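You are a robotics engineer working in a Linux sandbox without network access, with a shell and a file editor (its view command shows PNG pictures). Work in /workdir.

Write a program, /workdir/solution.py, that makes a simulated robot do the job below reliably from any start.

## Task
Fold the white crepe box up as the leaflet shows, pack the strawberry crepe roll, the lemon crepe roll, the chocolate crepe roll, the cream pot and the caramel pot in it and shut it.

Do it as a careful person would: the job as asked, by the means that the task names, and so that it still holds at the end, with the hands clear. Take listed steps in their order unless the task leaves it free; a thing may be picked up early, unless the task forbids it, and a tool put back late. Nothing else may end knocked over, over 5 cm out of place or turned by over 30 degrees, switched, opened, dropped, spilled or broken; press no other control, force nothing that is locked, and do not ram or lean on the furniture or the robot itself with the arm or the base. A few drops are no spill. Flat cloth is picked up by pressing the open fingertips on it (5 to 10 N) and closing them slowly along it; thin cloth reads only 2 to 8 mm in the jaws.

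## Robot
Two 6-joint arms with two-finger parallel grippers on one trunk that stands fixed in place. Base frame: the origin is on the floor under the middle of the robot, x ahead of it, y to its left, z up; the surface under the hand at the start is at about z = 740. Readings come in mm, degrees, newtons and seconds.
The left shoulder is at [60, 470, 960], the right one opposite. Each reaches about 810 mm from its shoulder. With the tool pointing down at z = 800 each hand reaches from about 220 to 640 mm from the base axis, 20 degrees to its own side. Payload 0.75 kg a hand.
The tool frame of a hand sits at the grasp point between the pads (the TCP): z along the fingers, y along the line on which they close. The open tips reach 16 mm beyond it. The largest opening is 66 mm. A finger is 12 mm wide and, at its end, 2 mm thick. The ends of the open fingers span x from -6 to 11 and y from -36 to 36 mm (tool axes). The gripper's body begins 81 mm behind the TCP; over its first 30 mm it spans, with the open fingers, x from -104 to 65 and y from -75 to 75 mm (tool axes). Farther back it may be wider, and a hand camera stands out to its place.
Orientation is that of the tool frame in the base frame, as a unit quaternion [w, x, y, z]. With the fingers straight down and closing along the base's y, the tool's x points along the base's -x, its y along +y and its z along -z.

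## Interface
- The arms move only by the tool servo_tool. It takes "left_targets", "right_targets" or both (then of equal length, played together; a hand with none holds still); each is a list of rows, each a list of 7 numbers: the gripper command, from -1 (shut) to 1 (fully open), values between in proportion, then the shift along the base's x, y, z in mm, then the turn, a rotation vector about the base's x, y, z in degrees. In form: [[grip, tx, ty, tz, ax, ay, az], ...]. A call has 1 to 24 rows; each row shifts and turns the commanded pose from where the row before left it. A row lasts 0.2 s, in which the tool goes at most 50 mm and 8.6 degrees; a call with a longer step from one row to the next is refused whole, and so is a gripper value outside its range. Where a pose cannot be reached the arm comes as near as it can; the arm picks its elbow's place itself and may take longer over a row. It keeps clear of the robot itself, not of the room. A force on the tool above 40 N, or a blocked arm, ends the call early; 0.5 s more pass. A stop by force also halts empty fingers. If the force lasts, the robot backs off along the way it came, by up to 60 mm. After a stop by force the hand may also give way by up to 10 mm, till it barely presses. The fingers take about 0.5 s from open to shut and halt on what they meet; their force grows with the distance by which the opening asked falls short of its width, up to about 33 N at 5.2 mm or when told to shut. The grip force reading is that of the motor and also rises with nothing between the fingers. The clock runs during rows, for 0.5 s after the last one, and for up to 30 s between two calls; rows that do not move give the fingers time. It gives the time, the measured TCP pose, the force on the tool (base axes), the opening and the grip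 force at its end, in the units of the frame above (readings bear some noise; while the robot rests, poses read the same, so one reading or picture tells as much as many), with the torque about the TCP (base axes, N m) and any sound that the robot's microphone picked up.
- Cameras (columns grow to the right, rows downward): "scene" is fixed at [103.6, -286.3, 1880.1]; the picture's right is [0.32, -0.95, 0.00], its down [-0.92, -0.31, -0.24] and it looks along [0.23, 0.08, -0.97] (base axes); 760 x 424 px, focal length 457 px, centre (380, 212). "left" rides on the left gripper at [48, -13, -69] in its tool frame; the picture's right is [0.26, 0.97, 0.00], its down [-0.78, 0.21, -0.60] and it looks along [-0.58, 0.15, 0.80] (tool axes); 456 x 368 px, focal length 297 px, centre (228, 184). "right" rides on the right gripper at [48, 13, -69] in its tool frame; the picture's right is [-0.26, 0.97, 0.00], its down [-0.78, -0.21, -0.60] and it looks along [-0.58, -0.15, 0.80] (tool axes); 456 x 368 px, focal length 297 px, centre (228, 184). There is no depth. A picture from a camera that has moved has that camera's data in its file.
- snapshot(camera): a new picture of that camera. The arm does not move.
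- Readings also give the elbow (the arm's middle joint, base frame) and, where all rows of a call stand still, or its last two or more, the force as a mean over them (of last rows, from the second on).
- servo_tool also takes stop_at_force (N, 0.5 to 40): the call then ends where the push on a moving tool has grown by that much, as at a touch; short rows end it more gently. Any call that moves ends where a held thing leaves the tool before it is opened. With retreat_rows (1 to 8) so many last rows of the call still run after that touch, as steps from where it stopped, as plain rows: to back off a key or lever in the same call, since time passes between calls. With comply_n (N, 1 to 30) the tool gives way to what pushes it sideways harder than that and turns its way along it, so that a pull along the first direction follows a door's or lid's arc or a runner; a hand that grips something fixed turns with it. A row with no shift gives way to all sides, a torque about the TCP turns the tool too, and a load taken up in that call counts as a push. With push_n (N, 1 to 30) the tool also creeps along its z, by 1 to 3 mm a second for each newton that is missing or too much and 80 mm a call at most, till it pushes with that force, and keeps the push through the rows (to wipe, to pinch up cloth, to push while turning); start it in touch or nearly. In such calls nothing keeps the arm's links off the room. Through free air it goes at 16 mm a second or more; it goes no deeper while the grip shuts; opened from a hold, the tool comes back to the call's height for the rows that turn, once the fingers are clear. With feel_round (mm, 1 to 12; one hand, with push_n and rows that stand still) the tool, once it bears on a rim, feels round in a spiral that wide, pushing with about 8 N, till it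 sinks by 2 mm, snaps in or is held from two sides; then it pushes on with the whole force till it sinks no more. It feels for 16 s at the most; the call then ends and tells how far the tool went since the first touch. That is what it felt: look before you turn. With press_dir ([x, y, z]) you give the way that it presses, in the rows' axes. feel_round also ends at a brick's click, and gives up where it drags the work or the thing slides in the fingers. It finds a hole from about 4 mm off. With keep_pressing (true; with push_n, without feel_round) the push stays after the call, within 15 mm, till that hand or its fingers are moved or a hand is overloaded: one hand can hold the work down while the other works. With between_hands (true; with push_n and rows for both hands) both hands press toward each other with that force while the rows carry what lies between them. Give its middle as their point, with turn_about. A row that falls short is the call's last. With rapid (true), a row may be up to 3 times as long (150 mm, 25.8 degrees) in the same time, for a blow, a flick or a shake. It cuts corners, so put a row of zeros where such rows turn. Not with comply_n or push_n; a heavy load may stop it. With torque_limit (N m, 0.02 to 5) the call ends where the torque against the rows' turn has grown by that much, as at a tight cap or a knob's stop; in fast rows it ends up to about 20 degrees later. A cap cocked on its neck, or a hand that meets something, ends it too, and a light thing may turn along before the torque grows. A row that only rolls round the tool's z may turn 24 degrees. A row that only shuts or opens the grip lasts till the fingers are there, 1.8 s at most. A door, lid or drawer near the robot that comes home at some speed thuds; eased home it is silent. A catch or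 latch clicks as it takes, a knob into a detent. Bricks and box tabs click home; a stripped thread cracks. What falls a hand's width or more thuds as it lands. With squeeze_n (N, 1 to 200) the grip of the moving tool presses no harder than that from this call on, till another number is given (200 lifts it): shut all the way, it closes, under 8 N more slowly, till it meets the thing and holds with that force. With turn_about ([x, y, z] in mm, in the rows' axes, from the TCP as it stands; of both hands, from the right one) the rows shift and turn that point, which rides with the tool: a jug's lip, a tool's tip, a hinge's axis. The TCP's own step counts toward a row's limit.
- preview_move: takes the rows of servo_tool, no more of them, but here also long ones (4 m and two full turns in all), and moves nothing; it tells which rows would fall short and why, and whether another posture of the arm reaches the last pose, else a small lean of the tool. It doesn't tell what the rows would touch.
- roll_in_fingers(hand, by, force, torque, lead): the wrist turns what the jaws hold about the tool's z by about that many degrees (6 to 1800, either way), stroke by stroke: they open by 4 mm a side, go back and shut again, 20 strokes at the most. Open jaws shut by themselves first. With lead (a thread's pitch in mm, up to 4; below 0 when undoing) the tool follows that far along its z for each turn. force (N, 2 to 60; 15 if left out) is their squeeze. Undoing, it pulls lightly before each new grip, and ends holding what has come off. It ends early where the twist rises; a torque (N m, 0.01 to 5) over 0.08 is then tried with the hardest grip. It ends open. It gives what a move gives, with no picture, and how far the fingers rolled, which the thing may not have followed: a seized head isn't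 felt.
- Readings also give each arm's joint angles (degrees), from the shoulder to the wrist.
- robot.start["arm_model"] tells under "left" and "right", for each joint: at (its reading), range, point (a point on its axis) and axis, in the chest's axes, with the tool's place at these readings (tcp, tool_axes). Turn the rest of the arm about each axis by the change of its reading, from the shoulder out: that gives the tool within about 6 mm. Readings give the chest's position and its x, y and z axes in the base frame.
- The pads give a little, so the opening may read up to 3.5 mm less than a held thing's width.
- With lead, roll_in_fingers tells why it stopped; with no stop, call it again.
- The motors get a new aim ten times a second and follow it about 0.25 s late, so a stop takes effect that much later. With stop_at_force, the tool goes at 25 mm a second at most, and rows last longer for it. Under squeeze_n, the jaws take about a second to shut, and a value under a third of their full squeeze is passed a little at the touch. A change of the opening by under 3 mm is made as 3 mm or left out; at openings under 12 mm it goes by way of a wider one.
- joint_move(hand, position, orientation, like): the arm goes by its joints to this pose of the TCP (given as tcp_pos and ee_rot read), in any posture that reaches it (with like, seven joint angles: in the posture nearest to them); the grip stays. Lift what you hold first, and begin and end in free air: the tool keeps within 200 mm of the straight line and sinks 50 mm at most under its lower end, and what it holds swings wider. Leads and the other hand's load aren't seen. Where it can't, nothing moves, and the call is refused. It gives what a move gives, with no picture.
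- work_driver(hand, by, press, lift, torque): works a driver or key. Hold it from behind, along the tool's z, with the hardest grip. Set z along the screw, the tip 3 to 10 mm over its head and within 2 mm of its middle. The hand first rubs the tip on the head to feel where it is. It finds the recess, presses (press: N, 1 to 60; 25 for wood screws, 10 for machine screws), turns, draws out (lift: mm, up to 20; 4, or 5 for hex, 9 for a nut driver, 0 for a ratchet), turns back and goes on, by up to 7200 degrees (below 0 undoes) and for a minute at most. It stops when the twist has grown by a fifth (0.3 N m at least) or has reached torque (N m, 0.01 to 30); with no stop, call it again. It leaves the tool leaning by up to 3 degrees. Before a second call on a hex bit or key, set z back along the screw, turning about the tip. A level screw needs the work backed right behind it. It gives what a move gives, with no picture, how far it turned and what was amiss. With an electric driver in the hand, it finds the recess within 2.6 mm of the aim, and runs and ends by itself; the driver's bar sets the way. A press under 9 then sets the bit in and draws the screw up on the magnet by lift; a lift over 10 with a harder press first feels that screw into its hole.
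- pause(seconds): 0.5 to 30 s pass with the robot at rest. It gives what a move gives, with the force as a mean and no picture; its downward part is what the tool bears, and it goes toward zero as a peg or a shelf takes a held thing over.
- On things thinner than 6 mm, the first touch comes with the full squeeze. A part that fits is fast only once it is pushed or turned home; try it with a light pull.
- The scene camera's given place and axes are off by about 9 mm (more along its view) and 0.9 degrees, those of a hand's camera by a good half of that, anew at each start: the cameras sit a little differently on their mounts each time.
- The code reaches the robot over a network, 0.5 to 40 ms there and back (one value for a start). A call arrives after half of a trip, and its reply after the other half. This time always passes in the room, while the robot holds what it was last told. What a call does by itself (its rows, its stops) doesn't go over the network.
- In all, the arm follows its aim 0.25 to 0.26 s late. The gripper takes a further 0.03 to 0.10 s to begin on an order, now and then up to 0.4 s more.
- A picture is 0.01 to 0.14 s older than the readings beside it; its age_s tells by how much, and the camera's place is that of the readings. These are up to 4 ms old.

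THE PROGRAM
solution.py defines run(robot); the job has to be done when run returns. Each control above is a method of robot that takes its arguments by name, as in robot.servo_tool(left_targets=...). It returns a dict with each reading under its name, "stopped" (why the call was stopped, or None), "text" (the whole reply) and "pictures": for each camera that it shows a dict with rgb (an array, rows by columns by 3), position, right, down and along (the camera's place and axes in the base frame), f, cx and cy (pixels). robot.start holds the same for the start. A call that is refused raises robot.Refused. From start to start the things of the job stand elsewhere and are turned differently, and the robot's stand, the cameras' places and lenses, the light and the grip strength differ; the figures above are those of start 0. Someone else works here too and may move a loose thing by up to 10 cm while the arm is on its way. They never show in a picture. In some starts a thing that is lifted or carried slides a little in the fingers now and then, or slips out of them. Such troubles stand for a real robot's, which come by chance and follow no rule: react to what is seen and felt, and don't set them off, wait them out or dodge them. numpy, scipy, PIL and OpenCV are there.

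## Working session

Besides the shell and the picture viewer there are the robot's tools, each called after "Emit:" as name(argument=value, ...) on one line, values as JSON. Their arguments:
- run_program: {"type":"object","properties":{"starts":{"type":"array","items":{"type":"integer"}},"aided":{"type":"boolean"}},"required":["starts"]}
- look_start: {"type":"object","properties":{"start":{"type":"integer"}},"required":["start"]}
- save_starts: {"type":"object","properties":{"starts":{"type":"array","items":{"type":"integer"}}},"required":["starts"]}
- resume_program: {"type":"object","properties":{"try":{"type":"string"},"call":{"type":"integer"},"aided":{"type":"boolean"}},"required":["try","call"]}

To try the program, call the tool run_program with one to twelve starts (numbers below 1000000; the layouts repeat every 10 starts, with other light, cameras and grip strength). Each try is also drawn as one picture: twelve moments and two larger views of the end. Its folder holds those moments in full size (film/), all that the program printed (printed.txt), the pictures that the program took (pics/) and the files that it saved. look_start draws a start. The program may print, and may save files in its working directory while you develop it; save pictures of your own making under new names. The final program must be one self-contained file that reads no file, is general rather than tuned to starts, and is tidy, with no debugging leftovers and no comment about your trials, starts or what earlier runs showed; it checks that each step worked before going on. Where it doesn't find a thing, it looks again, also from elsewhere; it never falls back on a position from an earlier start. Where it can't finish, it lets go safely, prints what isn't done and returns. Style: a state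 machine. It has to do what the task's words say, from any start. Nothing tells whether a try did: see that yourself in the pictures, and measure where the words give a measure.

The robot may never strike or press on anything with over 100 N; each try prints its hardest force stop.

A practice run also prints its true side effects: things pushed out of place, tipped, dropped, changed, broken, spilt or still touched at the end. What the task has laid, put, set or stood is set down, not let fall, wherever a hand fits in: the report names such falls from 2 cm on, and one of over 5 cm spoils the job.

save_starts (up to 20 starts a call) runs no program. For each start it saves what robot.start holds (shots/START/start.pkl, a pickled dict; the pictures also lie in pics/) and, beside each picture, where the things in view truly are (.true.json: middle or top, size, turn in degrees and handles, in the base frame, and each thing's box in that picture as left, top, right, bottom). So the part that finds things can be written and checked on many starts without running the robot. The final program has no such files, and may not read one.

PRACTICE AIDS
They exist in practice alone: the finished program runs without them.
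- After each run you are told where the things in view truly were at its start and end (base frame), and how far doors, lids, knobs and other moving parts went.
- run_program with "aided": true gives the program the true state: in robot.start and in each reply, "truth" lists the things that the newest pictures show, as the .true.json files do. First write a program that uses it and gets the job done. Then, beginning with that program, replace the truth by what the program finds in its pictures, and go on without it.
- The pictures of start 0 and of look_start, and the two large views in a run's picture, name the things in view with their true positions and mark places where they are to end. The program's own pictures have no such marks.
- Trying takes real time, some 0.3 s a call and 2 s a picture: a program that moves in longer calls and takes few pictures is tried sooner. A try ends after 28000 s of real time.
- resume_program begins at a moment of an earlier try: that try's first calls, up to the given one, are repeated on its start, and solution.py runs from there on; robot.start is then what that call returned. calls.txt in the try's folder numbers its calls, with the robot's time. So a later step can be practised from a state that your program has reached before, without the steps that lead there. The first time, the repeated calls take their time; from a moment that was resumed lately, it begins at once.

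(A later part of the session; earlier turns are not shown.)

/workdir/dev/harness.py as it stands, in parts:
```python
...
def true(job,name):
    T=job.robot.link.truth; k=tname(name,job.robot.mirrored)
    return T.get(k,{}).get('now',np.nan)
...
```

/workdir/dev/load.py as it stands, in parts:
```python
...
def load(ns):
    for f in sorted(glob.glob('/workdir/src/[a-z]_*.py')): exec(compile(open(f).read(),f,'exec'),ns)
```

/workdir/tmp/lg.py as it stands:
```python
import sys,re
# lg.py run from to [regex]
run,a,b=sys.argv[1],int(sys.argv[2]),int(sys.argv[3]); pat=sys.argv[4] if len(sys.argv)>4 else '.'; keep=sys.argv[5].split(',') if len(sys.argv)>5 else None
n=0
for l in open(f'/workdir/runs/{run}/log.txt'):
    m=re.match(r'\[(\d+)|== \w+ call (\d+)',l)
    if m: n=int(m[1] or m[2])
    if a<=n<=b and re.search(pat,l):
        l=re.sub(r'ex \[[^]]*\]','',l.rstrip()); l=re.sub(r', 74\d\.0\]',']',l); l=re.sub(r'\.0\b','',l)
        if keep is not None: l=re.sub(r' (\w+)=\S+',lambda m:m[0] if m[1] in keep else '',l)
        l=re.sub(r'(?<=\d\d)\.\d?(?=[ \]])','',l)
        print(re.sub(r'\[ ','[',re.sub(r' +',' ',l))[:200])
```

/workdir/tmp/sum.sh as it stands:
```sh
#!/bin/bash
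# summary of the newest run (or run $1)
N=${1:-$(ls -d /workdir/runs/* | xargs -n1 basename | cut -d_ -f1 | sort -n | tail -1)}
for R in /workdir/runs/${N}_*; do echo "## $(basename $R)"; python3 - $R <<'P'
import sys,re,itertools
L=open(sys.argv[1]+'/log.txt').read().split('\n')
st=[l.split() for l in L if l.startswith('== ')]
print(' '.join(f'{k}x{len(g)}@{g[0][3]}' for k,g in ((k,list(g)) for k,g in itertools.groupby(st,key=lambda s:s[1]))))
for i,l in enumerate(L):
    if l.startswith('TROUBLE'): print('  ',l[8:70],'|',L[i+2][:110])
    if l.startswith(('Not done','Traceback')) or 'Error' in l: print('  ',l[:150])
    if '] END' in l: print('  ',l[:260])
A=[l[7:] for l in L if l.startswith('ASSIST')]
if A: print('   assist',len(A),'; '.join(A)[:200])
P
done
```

```bash
cd /workdir; bash tmp/sum.sh 110 | cut -c1-330
```

```text
## 110_start1
surveyx1@0 make_roomx1@31 far_sidex3@95 near_sidex3@179 inner_wallx3@263 earsx3@312 front_wallx1@363 lid_edgesx12@402 packingx3@647 recoverx1@703 packingx5@709 lid_upx2@797 lid_overx1@820
   703 play < move < carry < set_aside < pack < packing | packing: what the fingers held has left them
   [848 t1245] END box [398.4  -2.8  -0.3] [400.0, -4.0, 741.0] 179.0  front=89/90 rim=83/84 inner=89/95 back=87/88 lid=93/93 flap=93/87 sN=86/89 feN=87/91 beN=87/90 wN=91/90 sF=90/89 feF=89/90 beF=82/90 wF=89/90
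## 110_start12
surveyx1@0 make_roomx1@33 far_sidex3@99 recoverx1@175 far_sidex1@183 near_sidex3@214 inner_wallx3@281 earsx3@349 front_wallx1@400 lid_edgesx13@439 packingx7@702 lid_upx1@828 recoverx1@844 lid_upx2@852 lid_overx1@875
   175 note < crease < raise_wall < far_side | far_side: INJECTED closed
   844 note < lift_lid < lid_up | lid_up: INJECTED lifted 55
   [901 t1336] END box [409.9  -2.9  -0.1] [409.0, -1.0, 741.0] 0.0  front=91/90 rim=87/81 inner=94/98 back=88/88 lid=97/92 flap=92/88 sN=87/89 feN=88/90 beN=85/90 wN=89/88 sF=89/89 feF=89/91 beF=83/90 wF=93/94
   assist 2 feF 94 84.5; feF 93 84.4
## 110_start13
surveyx1@0 make_roomx1@31 far_sidex3@92 near_sidex3@175 inner_wallx3@240 earsx3@309 front_wallx1@360 recoverx1@384 front_wallx1@392 recoverx1@422 front_wallx1@430 recoverx1@497 front_wallx1@505 lid_edgesx4@534 recoverx7@620
   384 note < fork < front_wall | front_wall: INJECTED fork 150
   422 play < move < with_brace < fork < front_wall | front_wall: stopped in row 9 (left hand): the force on the tool passed its limit at 40 N (the readings are fro
   497 shift_box < front_wall | front_wall: the box does not slide into place
   620 note < hem < lid_edges | lid_edges: INJECTED flat
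   629 update < update < update < look < recover | recover: the box is not to be seen
   637 update < update < update < look < recover | recover: the box is not to be seen
   645 update < update < update < look < recover | recover: the box is not to be seen
   653 update < update < update < look < recover | recover: the box is not to be seen
   661 update < update < update < look < recover | recover: the box is not to be seen
   669 update < update < update < look < recover | recover: the box is not to be seen
   677 update < update < update < look < recover | recover: the box is not to be seen
   Not done: stopped at recover.
   [681 t1024] END box [406.3  -9.4   0.1] [126.0, 65.0, 1036.0] -166.0 66 front=90/90 rim=85/84 inner=93/95 back=0/-2 lid=0/-4 sN=85/89 feN=90/90 beN=79/81 wN=32/89 sF=90/89 feF=90/90 beF=82/83
   assist 2 front 52 39.2; inner 74 59.6
## 110_start19
surveyx1@0 make_roomx1@31 far_sidex4@105 near_sidex3@208 inner_wallx3@294 earsx3@347 front_wallx1@399 lid_edgesx15@437 packingx5@708 recoverx1@818 packingx1@823 lid_upx2@824 lid_overx1@846
   818 posture < move < carry < pack < packing | packing: the right arm does not reach [377. -55. 898.]
   [875 t1299] END box [402.1   5.1   2.7] [397.0, 6.0, 741.0] -178.0  front=91/90 rim=85/84 inner=91/95 back=90/88 lid=93/93 flap=65/87 sN=84/89 feN=88/90 beN=87/90 wN=96/97 sF=90/89 feF=88/84 beF=82/90 wF=97/97
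   assist 1 wN 14 23.0
## 110_start24
surveyx1@0 make_roomx1@31 recoverx1@57 make_roomx1@60 recoverx1@85 make_roomx1@88 recoverx1@113 make_roomx1@116 recoverx1@141 make_roomx1@144 recoverx1@169 make_roomx1@172 recoverx1@197 make_roomx1@200 recoverx1@225
   57 seek < take_stock < clear_way < make_room | make_room: the cream pot is not to be seen
   85 seek < take_stock < clear_way < make_room | make_room: the cream pot is not to be seen
   113 seek < take_stock < clear_way < make_room | make_room: the cream pot is not to be seen
   141 seek < take_stock < clear_way < make_room | make_room: the cream pot is not to be seen
   169 seek < take_stock < clear_way < make_room | make_room: the cream pot is not to be seen
   197 seek < take_stock < clear_way < make_room | make_room: the cream pot is not to be seen
   225 seek < take_stock < clear_way < make_room | make_room: the cream pot is not to be seen
   Not done: stopped at make_room.
   [231 t455] END box [466.7  56.7   5.2] [465.0, 59.0, 741.0] -175.0  
## 110_start27
surveyx1@0 make_roomx1@31 far_sidex4@120 near_sidex4@205 inner_wallx3@289 earsx3@356 front_wallx1@409 lid_edgesx16@447 packingx6@736 lid_upx2@856 lid_overx1@879
   [908 t1273] END box [398.5   7.1   0.3] [399.0, 10.0, 741.0] -180.0  front=92/90 rim=84/84 inner=94/95 back=88/89 lid=94/93 flap=29/87 sN=85/90 feN=90/90 beN=82/91 wN=94/93 sF=88/89 feF=89/91 beF=82/91 wF=95/95
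   assist 2 flap 29 87.0; beN 82 90.8
## 110_start30
surveyx1@0 make_roomx1@31 far_sidex3@77 near_sidex4@144 inner_wallx3@263 earsx3@330 front_wallx1@380 lid_edgesx13@417 packingx6@657 lid_upx2@772 lid_overx1@809 recoverx1@837 lid_overx1@840 recoverx1@861 lid_overx1@864 recoverx1@885 lid_overx1@888 recoverx1@909 lid_overx1@912 recoverx1@913 lid_overx1@917 recoverx1@918 lid_overx1@
   837 lid_over | lid_over: the lid has not stayed shut
   861 lid_over | lid_over: the lid has not stayed shut
   885 lid_over | lid_over: the lid has not stayed shut
   909 lid_over | lid_over: the lid has not stayed shut
   913 posture < move < tuck_flap < lid_over | lid_over: the left arm does not reach [411.  13. 939.]
   918 posture < move < tuck_flap < lid_over | lid_over: the left arm does not reach [411.  13. 939.]
   923 posture < move < tuck_flap < lid_over | lid_over: the left arm does not reach [411.  13. 939.]
   Not done: stopped at lid_over.
   [930 t1420] END box [399.2 -73.5  -6. ] [403.0, -80.0, 741.0] 174.0  front=90/90 rim=86/80 inner=92/99 back=82/83 lid=62/61 flap=36/33 sN=86/89 feN=86/90 beN=87/89 wN=92/93 sF=90/89 feF=88/90 beF=82/89 wF=93/93
## 110_start36
surveyx1@0 make_roomx1@31 far_sidex3@98 near_sidex3@180 inner_wallx4@261 earsx3@328 front_wallx1@380 recoverx1@417 front_wallx1@420 recoverx1@467 front_wallx1@470 recoverx1@478 front_wallx1@486 recoverx1@510 front_wallx1@513 recoverx1@537 front_wallx1@540 recoverx1@579 front_wallx1@582 recoverx1@589
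   417 front_wall | front_wall: the front wall has not latched
   467 front_wall | front_wall: the front wall has not latched
   478 play < move < with_brace < fork < front_wall | front_wall: stopped in row 8 (left hand): the force on the tool passed its limit at 47 N (the readings are fro
   510 front_wall | front_wall: the front wall has not latched
   537 front_wall | front_wall: the front wall has not latched
   579 front_wall | front_wall: the front wall has not latched
   589 play < move < with_brace < fork < front_wall | front_wall: stopped in row 8 (left hand): the force on the tool passed its limit at 40 N (the readings are fro
   Not done: stopped at front_wall.
   [601 t914] END box [366.   12.8  -1.3] [367.0, 10.0, 741.0] 179.0  front=90/90 rim=72/88 inner=107/92 sN=87/89 feN=89/90 beN=87/85 sF=90/90 feF=89/90 beF=83/83
   assist 44 front 70 89.5; rim 42 86.2; inner 73 93.0; front 70 89.5; rim 42 86.2; inner 73 93.0; front 70 89.5; rim 42 86.2; inner 73 93.0; front 70 89.5; rim 42 86.2; inner 73 93.0; front 69 89.5; rim 41 86.2; 
## 110_start38
surveyx1@0 make_roomx1@31 far_sidex1@84 recoverx1@93 far_sidex3@101 near_sidex3@198 inner_wallx3@266 earsx3@317 front_wallx1@369 lid_edgesx12@409 packingx6@657 lid_upx2@778 lid_overx1@801
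   93 play < move < drag < shift_box < raise_wall < far_side | far_side: stopped in row 3 (right hand): the force on the tool passed its limit at 40 N (the readings are from
   [829 t1245] END box [400.8  -1.7   1.7] [402.0, -1.0, 741.0] -178.0  front=93/90 rim=85/84 inner=92/95 back=87/88 lid=93/94 flap=61/86 sN=87/90 feN=83/90 beN=83/90 wN=94/93 sF=89/89 feF=85/91 beF=83/90 wF=98/99
   assist 3 feN 83 90.7; feN 83 90.7; flap 61 86.4
## 110_start5
surveyx1@0 make_roomx1@31 far_sidex3@97 recoverx1@160 far_sidex1@168 near_sidex4@199 inner_wallx3@300 earsx3@353 front_wallx1@405 lid_edgesx13@443 packingx7@670 lid_upx2@793 lid_overx1@816 recoverx1@823 lid_overx1@831 recoverx1@855 lid_overx1@863 recoverx1@897 lid_overx1@900 recoverx1@921 lid_overx1@924 recoverx1@945 lid_overx1@
   160 note < crease < raise_wall < far_side | far_side: INJECTED bent
   823 note < push_lid < lid_over | lid_over: INJECTED pushed 135
   855 play < move < bear_down < brace_back < tuck_flap < lid_ove | lid_over: stopped in row 6 (right hand): the force on the tool passed its limit at 41 N (the readings are from
   897 lid_over | lid_over: the lid has not stayed shut
   921 lid_over | lid_over: the lid has not stayed shut
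   945 lid_over | lid_over: the lid has not stayed shut
   969 lid_over | lid_over: the lid has not stayed shut
   993 lid_over | lid_over: the lid has not stayed shut
   Not done: stopped at lid_over.
   [999 t1530] END box [386.6  31.3  -5.4] [392.0, 27.0, 741.0] 174.0  front=95/90 rim=84/85 inner=91/94 back=89/88 lid=82/94 flap=80/86 sN=86/90 feN=86/90 beN=81/90 wN=92/91 sF=90/90 feF=85/90 beF=81/90 wF=92/93
   assist 10 beN 81 90.4; beN 81 90.4; beN 81 89.7; beN 81 89.7; beN 81 89.6; beN 81 89.6; beN 81 89.6; beN 81 89.6; beN 81 89.6; beN 81 89.6
## 110_start6
surveyx1@0 make_roomx1@31 recoverx1@63 make_roomx1@69 far_sidex1@113 recoverx1@143 far_sidex2@151 near_sidex3@201 inner_wallx3@278 earsx3@328 front_wallx1@379 lid_edgesx1@416 recoverx1@480 lid_edgesx12@488 packingx6@710 lid_upx2@815 lid_overx1@835 recoverx1@853 lid_overx1@861
   63 play < move < carry < set_aside < clear_way < make_room | make_room: what the fingers held has left them
   143 note < pinch < raise_wall < far_side | far_side: INJECTED rolled
   480 shift_box < lid_edges | lid_edges: the box does not slide into place
   853 note < tuck_flap < lid_over | lid_over: INJECTED flap 80
   [894 t1359] END box [406.3  10.6   0.8] [406.0, 8.0, 741.0] -179.0  front=92/90 rim=86/83 inner=93/96 back=87/88 lid=96/93 flap=79/87 sN=86/89 feN=90/90 beN=83/90 wN=91/90 sF=90/89 feF=87/90 beF=83/90 wF=95/94
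## 110_start7
surveyx1@0 make_roomx1@31 far_sidex3@118 near_sidex3@181 inner_wallx3@260 earsx3@312 front_wallx1@362 recoverx1@376 front_wallx1@384 lid_edgesx12@413 packingx6@644 lid_upx2@754 lid_overx1@777 recoverx1@798 lid_overx1@806
   376 note < roll_front < front_wall | front_wall: INJECTED lifted
   798 note < tuck_flap < lid_over | lid_over: INJECTED down
   [841 t1261] END box [401.   11.8   0.8] [401.0, 13.0, 741.0] -179.0  front=91/90 rim=85/85 inner=92/94 back=87/89 lid=95/93 flap=90/87 sN=86/90 feN=90/91 beN=86/90 wN=92/91 sF=90/89 feF=89/91 beF=83/91 wF=95/93
```

View /workdir/runs/110_start24/film.png

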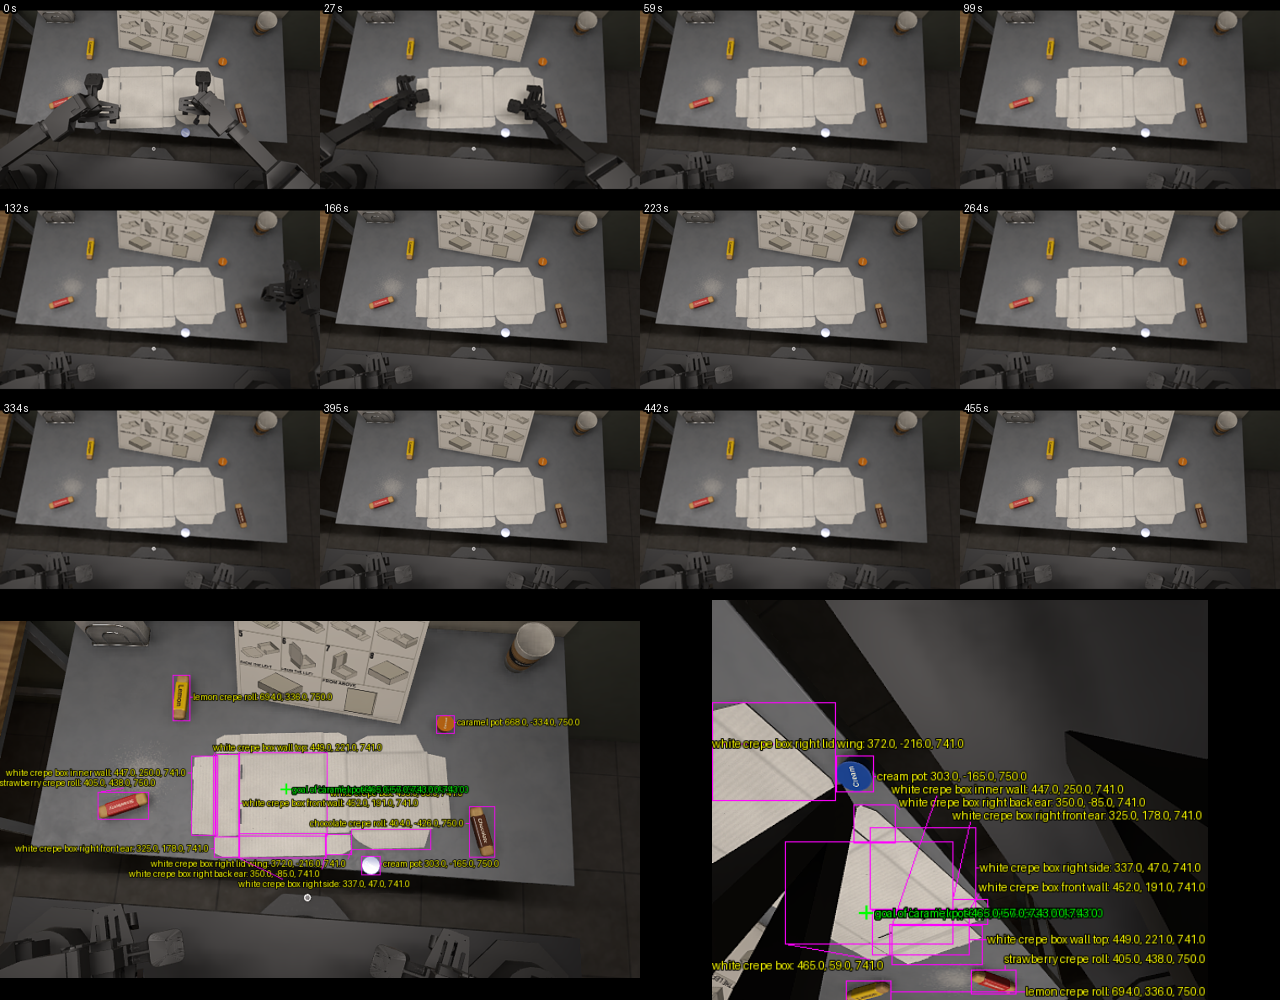

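```bash
cd /workdir; sed -n 1,40p runs/110_start24/log.txt | cut -c1-200; cat tmp/f2.py; grep -l . shots/4/pics/*.true.json | head -3; python3 - <<'E'
import json,glob
for s in range(40):
    d=json.load(open(glob.glob(f'/workdir/shots/{s}/**/*scene.true.json',recursive=True)[0]))
    L=d if isinstance(d,list) else d.get('things',d)
    print(s,[(t['name'][:3],[round(x) for x in (t.get('centre') or t.get('middle'))[:2]]) for t in L if t['name'].endswith(('roll','pot'))])
E
```

```text
== survey call 0 t 0 cpu 0
== make_room call 31 t 35 cpu 19
[33 t52] look s0.99 box [466.7  56.6   5.2] [465.0, 59.0, 741.0] -175.0  
[33] find cream by scene 0.21 None  [ 303. -165.  750.]
[35] find cream by left 0.00 None  [ 303. -165.  750.]
[35] find cream by left 0.00 None  [ 303. -165.  750.]
[38] find cream by right -0.00 None  [ 303. -165.  750.]
[38] find cream by right -0.00 None  [ 303. -165.  750.]
[41] find cream by left -0.00 None  [ 303. -165.  750.]
[41] find cream by left -0.00 None  [ 303. -165.  750.]
[44] find cream by right 0.00 None  [ 303. -165.  750.]
[44] find cream by right 0.00 None  [ 303. -165.  750.]
[47] find cream by left 0.00 None  [ 303. -165.  750.]
[47] find cream by left 0.00 None  [ 303. -165.  750.]
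[50] find cream by right 0.46 None  [ 303. -165.  750.]
[50] find cream by right -0.00 None  [ 303. -165.  750.]
[53] find cream by left -0.00 None  [ 303. -165.  750.]
[53] find cream by left -0.00 None  [ 303. -165.  750.]
[56] find cream by right -0.00 None  [ 303. -165.  750.]
[56] find cream by right -0.00 None  [ 303. -165.  750.]
TROUBLE 57 seek < take_stock < clear_way < make_room
[57 t106]  box [466.7  56.6   5.2] [465.0, 59.0, 741.0] -175.0  
make_room: the cream pot is not to be seen
== recover call 57 t 106 cpu 21
[60 t109] look s0.99 box [466.7  56.7   5.2] [465.0, 59.0, 741.0] -175.0  
== make_room call 60 t 109 cpu 21
[61 t109] look s0.99 box [466.7  56.7   5.2] [465.0, 59.0, 741.0] -175.0  
[61] find cream by scene 0.15 None  [ 303. -165.  750.]
[63] find cream by left -0.00 None  [ 303. -165.  750.]
[63] find cream by left -0.00 None  [ 303. -165.  750.]
[66] find cream by right -0.00 None  [ 303. -165.  750.]
[66] find cream by right -0.00 None  [ 303. -165.  750.]
[69] find cream by left -0.00 None  [ 303. -165.  750.]
[69] find cream by left -0.00 None  [ 303. -165.  750.]
[72] find cream by right 0.00 None  [ 303. -165.  750.]
[72] find cream by right 0.00 None  [ 303. -165.  750.]
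[75] find cream by left -0.00 None  [ 303. -165.  750.]
[75] find cream by left -0.00 None  [ 303. -165.  750.]
[78] find cream by right 0.45 None  [ 303. -165.  750.]
[78] find cream by right -0.00 None  [ 303. -165.  750.]
import sys; sys.path.insert(0,'/workdir/dev')
from harness import *
ims=[]
for a in sys.argv[1:]:
    run,call=a.split('/'); d=pickle.load(open(f'runs/{run}/find_{int(call):04d}.pkl','rb')); v=fat(d['view']) if 0 else d['view']
    v.tints=None; v.update()
    it=next(i for i in make_items() if i.name==d['item']); h=d['half']
    c=Chart(v,d['grey'],d['middle'],(h,h),2); f=c.find(it,0)
    t=np.array(d['truth']['centre'])*d['flip']; t[2]=TABLE+12
    pts=t+grid(12,4)+ (np.r_[(f[0]-t)[:2],0] if f and norm((f[0]-t)[:2])<15 else 0)
    print(a,it.name,'score %.2f'%c.score,'grey',d['grey'],'hsv',[np.percentile(c.at(c.hsv[...,k],pts),(10,50,90)).round(2).tolist() for k in range(3)])
    own=c.coloured(it.colour).astype(np.uint8)*255; own[~c.seen]=90
    ims+=[v.rgb[...,::-1],cv2.resize(np.dstack([own]*3),(368,368))]
sheet(ims,4)
shots/4/pics/000_left.true.json
shots/4/pics/000_right.true.json
shots/4/pics/000_scene.true.json
0 [('str', [451, 466]), ('lem', [654, 356]), ('cho', [624, -430]), ('cre', [348, -395]), ('car', [328, -513])]
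1 [('str', [384, 328]), ('lem', [609, 349]), ('cho', [735, -402]), ('cre', [339, -415]), ('car', [585, -493])]
2 [('str', [435, 433]), ('lem', [591, 417]), ('cho', [347, -393]), ('cre', [344, -538]), ('car', [474, -521])]
3 [('str', [510, 460]), ('lem', [376, 347]), ('cho', [641, -338]), ('cre', [482, -394]), ('car', [545, -498])]
4 [('str', [405, 439]), ('lem', [693, 336]), ('cho', [404, -426]), ('cre', [303, -165]), ('car', [668, -333])]
5 [('str', [324, 419]), ('lem', [626, 372]), ('cho', [392, -511]), ('cre', [566, -303]), ('car', [695, -282])]
6 [('str', [337, 269]), ('lem', [553, 361]), ('cho', [591, -385]), ('cre', [582, -525]), ('car', [443, -480])]
7 [('str', [369, 434]), ('lem', [658, 469]), ('cho', [541, -427]), ('cre', [376, -387]), ('car', [307, -403])]
8 [('str', [322, 466]), ('lem', [511, 485]), ('cho', [416, -287]), ('cre', [601, -288]), ('car', [353, -364])]
9 [('str', [439, 422]), ('lem', [619, 268]), ('cho', [421, -328]), ('cre', [417, -511]), ('car', [573, -483])]
10 [('str', [451, 466]), ('lem', [654, 356]), ('cho', [624, -430]), ('cre', [348, -395])]
11 [('str', [384, 328]), ('lem', [609, 349]), ('cho', [735, -402]), ('cre', [339, -415]), ('car', [585, -493])]
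12 [('str', [434, 433]), ('lem', [591, 417]), ('cho', [347, -393]), ('cre', [345, -538]), ('car', [474, -521])]
13 [('str', [510, 460]), ('lem', [376, 348]), ('cho', [641, -338]), ('cre', [482, -394]), ('car', [545, -498])]
14 [('str', [405, 438]), ('lem', [694, 336]), ('cho', [404, -426]), ('cre', [303, -165]), ('car', [668, -334])]
15 [('str', [324, 419]), ('lem', [626, 372]), ('cho', [392, -511]), ('cre', [566, -303])]
16 [('str', [337, 269]), ('lem', [552, 361]), ('cho', [591, -384]), ('cre', [582, -525]), ('car', [444, -480])]
17 [('str', [369, 434]), ('lem', [658, 469]), ('cho', [541, -427]), ('cre', [376, -387]), ('car', [307, -403])]
18 [('str', [322, 466]), ('lem', [511, 485]), ('cho', [416, -287]), ('cre', [601, -288]), ('car', [353, -364])]
19 [('str', [439, 422]), ('lem', [619, 268]), ('cho', [421, -328]), ('cre', [417, -511])]
20 [('str', [451, 466]), ('lem', [654, 356]), ('cho', [624, -430]), ('cre', [348, -395]), ('car', [328, -513])]
21 [('str', [384, 328]), ('lem', [609, 349]), ('cho', [735, -402]), ('cre', [339, -415]), ('car', [585, -493])]
22 [('str', [435, 433]), ('lem', [591, 417]), ('cho', [347, -393]), ('cre', [344, -538]), ('car', [474, -521])]
23 [('str', [510, 460]), ('lem', [376, 347]), ('cho', [641, -338]), ('cre', [482, -394]), ('car', [545, -498])]
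24 [('str', [405, 438]), ('lem', [694, 336]), ('cho', [404, -426]), ('cre', [303, -165]), ('car', [668, -334])]
25 [('str', [324, 419]), ('lem', [626, 372]), ('cho', [392, -511]), ('cre', [566, -303]), ('car', [694, -282])]
26 [('str', [337, 269]), ('lem', [553, 361]), ('cho', [591, -385]), ('cre', [582, -525]), ('car', [443, -480])]
27 [('str', [368, 434]), ('lem', [658, 469]), ('cho', [541, -427]), ('cre', [376, -387]), ('car', [307, -403])]
28 [('str', [322, 466]), ('lem', [511, 485]), ('cho', [416, -287]), ('cre', [601, -288]), ('car', [353, -364])]
29 [('str', [439, 422]), ('lem', [619, 268]), ('cho', [421, -328]), ('cre', [417, -511]), ('car', [573, -483])]
30 [('str', [451, 466]), ('lem', [654, 356]), ('cho', [624, -430]), ('cre', [348, -395]), ('car', [328, -513])]
31 [('str', [384, 328]), ('lem', [609, 349]), ('cho', [735, -402]), ('cre', [339, -415]), ('car', [585, -493])]
32 [('str', [435, 433]), ('lem', [591, 417]), ('cho', [347, -393]), ('cre', [344, -538]), ('car', [474, -521])]
33 [('str', [510, 460]), ('lem', [376, 347]), ('cho', [641, -338]), ('cre', [482, -394]), ('car', [545, -498])]
34 [('str', [405, 438]), ('lem', [694, 336]), ('cho', [404, -426]), ('cre', [303, -165]), ('car', [668, -334])]
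35 [('str', [324, 419]), ('lem', [626, 372]), ('cho', [392, -511]), ('cre', [566, -303]), ('car', [695, -282])]
36 [('str', [337, 269]), ('lem', [552, 361]), ('cho', [591, -384]), ('car', [444, -480])]
37 [('str', [369, 434]), ('lem', [658, 469]), ('cho', [541, -427]), ('cre', [376, -387]), ('car', [307, -403])]
38 [('str', [322, 466]), ('lem', [511, 485]), ('cho', [416, -287]), ('cre', [601, -288]), ('car', [353, -364])]
39 [('str', [439, 423]), ('lem', [619, 268]), ('cho', [421, -328]), ('cre', [417, -511]), ('car', [573, -483])]
```

```bash
cd /workdir; python3 tmp/lg.py 110_start36 380 425 . 1 | cut -c1-250; grep -n heard runs/110_start36/log.txt
```

```text
[380 t551] look s0.90 l0.79 r0.81 box [368 11 0.6] [369, 8] -179 
== ears call 380 t 551 cpu 46
== front_wall call 380 t 551 cpu 46
[389 t562] look s0.94 l0.93 box [369 12 0.8] [370, 10] -179 
[392] under l at [416 160 763] err [3.9 7.2 -0.3] F [-6.9 11 12] op 66
[393] lifted l at [412 106 823] err [-0.2 -4.5 5.1] F [-6.5 7. 3. ] op 66
[396 t573] look s0.90 l0.81 box [370 12 0.6] [370, 9] -179 
[399] in l at [414 137 787] err [0.7 0.6 -0.8] F [1.7 -0.1 1.8] op 66
[400] up l at [413 94 805] err [-1.5 -1.7 -0.8] F [-7.6 9.5 4.2] op 66
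[402] fork 120 l at [411 100 779] err [-3.2 -1.5 -3.5] F [-7.3 6.9 7. ] op 38.9
[403] fork 150 l at [411 102 774] err [-2.9 -5.5 7.9] F [-11 9.5 19] op 32.2
[404] fork 175 l at [412 106 768] err [-2.3 -7.7 9.2] F [-9.1 7. 14] op 23.7
[405] shut l at [411 109 766] err [-2.8 -7.1 8.3] F [0.1 -2.1 3.7] op 19.3
[409] above 13 r at [308 135 810] err [1.4 1. 0.4] F [3.8 5.6 -3.8] op 0
!! 413 ['heard: click, click']
[413] pressed 9 [-1.8 0.5 14] 756 r at [309 132 793] err [5.2 5.5 15 ] F [1. -1. 38] op 0
[417 t613] look s0.87 box [371 13 -0. ] [373, 11] -180 
ASSIST front 70 89.5
ASSIST rim 42 86.2
ASSIST inner 73 93
TROUBLE 417 front_wall
[417 t613] box [371 13 -0. ] [373, 11] -180 
front_wall: the front wall has not latched
== recover call 417 t 613 cpu 47
[420 t616] look s0.87 box [371 13 -0. ] [373, 11] -180 
ASSIST front 70 89.5
ASSIST rim 42 86.2
ASSIST inner 73 93
== front_wall call 420 t 616 cpu 47
[421 t616] look s0.87 box [371 13 -0. ] [373, 11] -180 
ASSIST front 70 89.5
ASSIST rim 42 86.2
ASSIST inner 73 93
[424 t621] look s0.85 l0.77 box [371 12 0. ] [373, 11] -180 
ASSIST front 70 89.5
ASSIST rim 42 86.2
ASSIST inner 73 93
135:!! 413 ['heard: click, click']
```

```bash
cd /workdir; grep -E '^\[(7[7-9][0-9]|8[0-3][0-9])[] ]|^!! (7[7-9]|8[0-3])' runs/110_start30/log.txt | sed -E 's/(front|rim|inner|sN|sF|feN|feF|beN|beF)=[^ ]+ ?//g' | cut -c1-220; grep -n 'flap' runs/110_start30/log.txt | head -12 | cut -c1-250
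```

```text
[772 t1132] look s0.84 box [407.7  17.3  -2.5] [411.0, 11.0, 741.0] 177.0  flap=61/61 wN=91/95 wF=93/94
[772] find choco by scene 0.78 [  2. -19.]  [362.  37. 753.]
[773 t1132] look s0.84 box [407.7  17.2  -2.5] [411.0, 11.0, 741.0] 177.0  flap=61/61 wN=91/95 wF=93/94
[773] find choco by scene 0.80 [  2. -19.]  [362.  37. 753.]
[776 t1138] look s0.85 l0.94 box [408.1  15.7  -2.4] [411.0, 11.0, 741.0] 177.0  flap=61/61 wN=91/95 wF=93/94
[780] drag [-9. -6.  1. -5.] r at [ 399.  -263.8  743.2] err [-1.   5.2  1.5] F [4.  5.8 3. ] ex [  1.7  -3.1 -11.8] op 0.0
[781] drag [-1. -0.  1.  0.] r at [ 399.5 -269.1  743.4] err [-1.3  4.   1.8] F [5.4 6.3 5. ] ex [  2.   -2.6 -10.5] op 0.0
[786 t1147] look s0.88 l0.94 r0.97 box [401.5  -6.9  -0.8] [404.0, -12.0, 741.0] 179.0  flap=61/61 wN=91/95 wF=93/94
[789 t1150] look s0.86 l0.80 box [400.5  -7.   -0.7] [404.0, -12.0, 741.0] 179.0  flap=61/61 wN=91/95 wF=93/94
[794] rim l at [399.5  71.5 795.1] err [-1.9 -0.9 -1. ] F [-2.4  4.7 22.1] ex [  4.6  -5.  -28.7] op 0.0
[797 t1160] look s0.86 r0.86 box [404.8  -5.3  -1.1] [404.0, -12.0, 741.0] 179.0  flap=61/61 wN=92/95 wF=93/94
[801] gripped r at [ 302.4 -298.8  764.5] err [-0.  -0.5 -1.1] F [-6.3 -0.9  4.7] ex [ 6.5  4.8 -2.1] op 2.4 back=0.0 lid=-0.0 flap=61.2 wN=92.8 wF=94.1
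[802] lifted 30 r at [ 302.  -263.7  847.7] err [-1.1  0.9 -1.3] F [-6.5 -3.7 -0.4] ex [ 0.9  0.  -2.3] op 2.5 back=0.0 lid=13.1 flap=61.2 wN=93.1 wF=94.1
[803] lifted 55 r at [ 302.2 -211.5  895.4] err [-1.9 -0.2 -1.4] F [-7.  -7.3 -1.2] ex [-0.6 -1.2  6.2] op 2.5 back=0.0 lid=18.3 flap=61.2 wN=93.2 wF=94.1
[804] lifted 74 r at [ 303.  -161.   917.1] err [-2.2  0.3  0.8] F [ -7.8 -11.3  -1. ] ex [ 0.6 -0.1  4.4] op 2.5 back=0.0 lid=20.3 flap=61.2 wN=93.7 wF=94.1
[807] let go r at [ 305.6 -285.6  916.1] err [1.  1.5 0.7] F [ 0.6  0.8 -5.2] ex [-0.6 -0.3 -6.4] op 40.5 back=0.0 lid=3.8 flap=61.2 wN=92.7 wF=94.1
[809 t1180] look s0.89 box [400.7  -9.6  -0.3] [405.0, -12.0, 741.0] 179.0  back=11/11 lid=3/4 flap=61/61 wN=92/93 wF=93/94
[813] under r at [ 378.9 -356.1  777.1] err [ 0.1 -0.3  0.8] F [ 5.4 -1.1 -6.8] ex [ 2.3  1.  -2.7] op 0.0 back=11.2 lid=3.8 flap=61.2 wN=92.7 wF=94.1
[815] pushed 95 r at [ 382.  -135.8  852.2] err [ 2.  -1.5  1.5] F [-5.7 -5.5  2.3] ex [-3.8 -2.4 -4.3] op 0.0 back=69.9 lid=17.2 flap=61.0 wN=92.7 wF=94.0
[816] pushed 135 r at [385.1 -80.1 840.2] err [ 4.8 -3.1  1.1] F [-4.8 -7.3  2.3] ex [-4.5 -2.8 -4.9] op 0.0 back=90.5 lid=34.8 flap=61.0 wN=92.6 wF=94.0
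[817] pushed 150 r at [384.9 -68.  829.5] err [ 4.6 -2.7  2.4] F [-6.  -7.8  4.7] ex [ 0.   2.5 -6.9] op 0.0 back=90.5 lid=50.9 flap=60.8 wN=92.6 wF=94.0
[821] over l at [402.3  78.  915.4] err [ 1.2  1.5 -2.4] F [10.1 -9.7  0.4] ex [-3.   2.7  2.9] op 58.2 back=90.4 lid=51.6 flap=60.8 wN=92.6 wF=94.0
[822] on l at [401.4  76.2 842.4] err [ 0.3 -0.4 -0.3] F [ 1.5 -1.8  4.6] ex [-4.1  4.5  2.7] op 58.3 back=90.3 lid=74.2 flap=60.8 wN=92.6 wF=94.0
[827] braced r at [ 384.  -144.2  771.4] err [4.  0.7 8.4] F [-7.7 -9.8 30. ] ex [  4.1   6.  -34. ] op 64.6 back=90.5 lid=85.3 flap=50.7 wN=92.6 wF=94.0
[828] flap 80 l at [397.1  67.  833.9] err [-3.9 -2.4 -3.4] F [ 8.6 -8.5 -3.2] ex [ 0.5 -0.4  0.4] op 47.2 back=90.5 lid=85.3 flap=50.6 wN=92.6 wF=94.0
[829] flap 116 l at [392.5  53.3 835.3] err [-8.5 -6.9 -1.6] F [ 2.2 -1.2  1.7] ex [-3.4  4.2  4.4] op 32.2 back=90.5 lid=85.3 flap=50.5 wN=92.6 wF=94.0
[830] down l at [395.6  56.  815.7] err [-5.4 -8.9  5.9] F [-0.6  0.6  7.9] ex [-4.9  6.1 -3.1] op 31.8 back=90.5 lid=87.6 flap=23.1 wN=92.6 wF=94.0
[831] released l at [400.6  79.9 815. ] err [-0.5  0.3 -0.9] F [-6.5  6.7  0.4] ex [-4.6  5.   3. ] op 52.6 back=90.5 lid=87.5 flap=24.4 wN=92.6 wF=94.0
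[832] pressed l at [398.8  85.2 795.7] err [-2.3  1.1 -1.4] F [ 5.2 -5.2  4.2] ex [ 2.8 -2.8 -4.6] op 55.5 back=90.5 lid=88.0 flap=16.3 wN=92.6 wF=94.0
[833] home l at [399.7  84.9 794.3] err [-1.4  0.9  4.3] F [ 0.   0.6 15.3] ex [  2.2  -2.7 -15.4] op 57.4 back=90.4 lid=87.9 flap=20.3 wN=92.6 wF=94.0
[834] off l at [400.8  83.7 836.3] err [-0.3 -0.3 -3.7] F [ 1.  -1.8 -5.7] ex [-1.   1.5  4. ] op 58.3 back=86.5 lid=79.9 flap=34.1 wN=92.6 wF=94.0
[837 t1239] look s0.84 box [403.2 -27.2  -1.3] [403.0, -32.0, 741.0] 178.0  back=82/82 lid=60/59 flap=37/35 wN=92/93 wF=93/94
[837 t1239]  box [403.2 -27.2  -1.3] [403.0, -32.0, 741.0] 178.0  back=82/82 lid=60/59 flap=37/35 wN=92/93 wF=93/94
206:[599] landed 742.1 741.2 r at [ 371.2 -389.3  741.7] err [ 1.  -0.2 -0.1] F [-3.9 -2.7 25.3] ex [ -0.    0.3 -21.7] op 63.4 flap=0.3
207:[600] squeezed 742.2 741.1 r at [ 371.5 -384.6  741.6] err [ 1.1  1.  -0.1] F [-7.6 -4.9 23.2] ex [  0.6   2.1 -24.3] op 54.4 flap=0.1
208:[602] squeezed 742.2 740.6 r at [ 371.5 -386.5  741.4] err [ 1.  -2.   0.1] F [-5.3 -6.2 21.1] ex [  2.3   4.  -25.8] op 52.9 flap=1.4
209:[603] rolled r at [ 371.2 -378.8  760.3] err [ 0.2 -2.7 -0.5] F [-7.2 -7.1 20.4] ex [  0.7   3.4 -24. ] op 44.2 flap=57.2
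211:[610 t880] look s0.88 r0.87 box [395.3   3.7  -3.6] [398.0, 0.0, 741.0] 176.0  front=91/90 rim=86/82 inner=92/98 flap=26/22 sN=86/89 feN=87/90 beN=87/84 wN=90/95 sF=89/89 feF=88/84 beF=83/84 wF=93/94
213:[615] landed 742.2 745.1 r at [ 367.6 -377.3  743.6] err [-4.  -0.4  0. ] F [-3.2 -1.7 28.7] ex [  3.6   0.6 -20.7] op 58.0 flap=22.1
214:[616] squeezed 742.1 744.6 r at [ 367.9 -372.9  743.4] err [-3.9  0.5 -0.1] F [-10.2  -5.8  26.1] ex [  7.9   3.3 -30.7] op 48.8 flap=22.2
215:[617] rolled r at [ 368.1 -362.   760. ] err [-4.4 -0.6  1.1] F [-8.4 -8.7 22.6] ex [  6.6   3.3 -28.8] op 40.4 flap=79.1
217:[624 t898] look s0.87 r0.89 box [397.7  15.7  -3.1] [400.0, 13.0, 741.0] 177.0  front=91/90 rim=86/82 inner=92/98 flap=38/34 sN=86/89 feN=87/90 beN=87/83 wN=91/95 sF=89/89 feF=88/84 beF=83/83 wF=93/94
219:[626 t901] look s0.86 box [396.6  18.3  -3.1] [400.0, 13.0, 741.0] 177.0  front=91/90 rim=86/82 inner=92/98 flap=38/34 sN=86/89 feN=87/90 beN=87/83 wN=91/95 sF=89/89 feF=88/84 beF=83/83 wF=93/94
220:[629 t906] look s0.85 l0.94 box [397.3  17.3  -3. ] [400.0, 13.0, 741.0] 177.0  front=90/90 rim=86/82 inner=92/98 flap=38/34 sN=85/89 feN=87/90 beN=87/83 wN=91/95 sF=90/89 feF=88/84 beF=83/83 wF=93/94
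224:[642 t919] look s0.85 l0.94 r0.98 box [407.9   7.3  -2.6] [411.0, 2.0, 742.0] 177.0  front=90/90 rim=86/81 inner=92/98 flap=38/34 sN=85/89 feN=87/90 beN=87/83 wN=91/95 sF=90/89 feF=88/84 beF=83/83 wF=93/94
```

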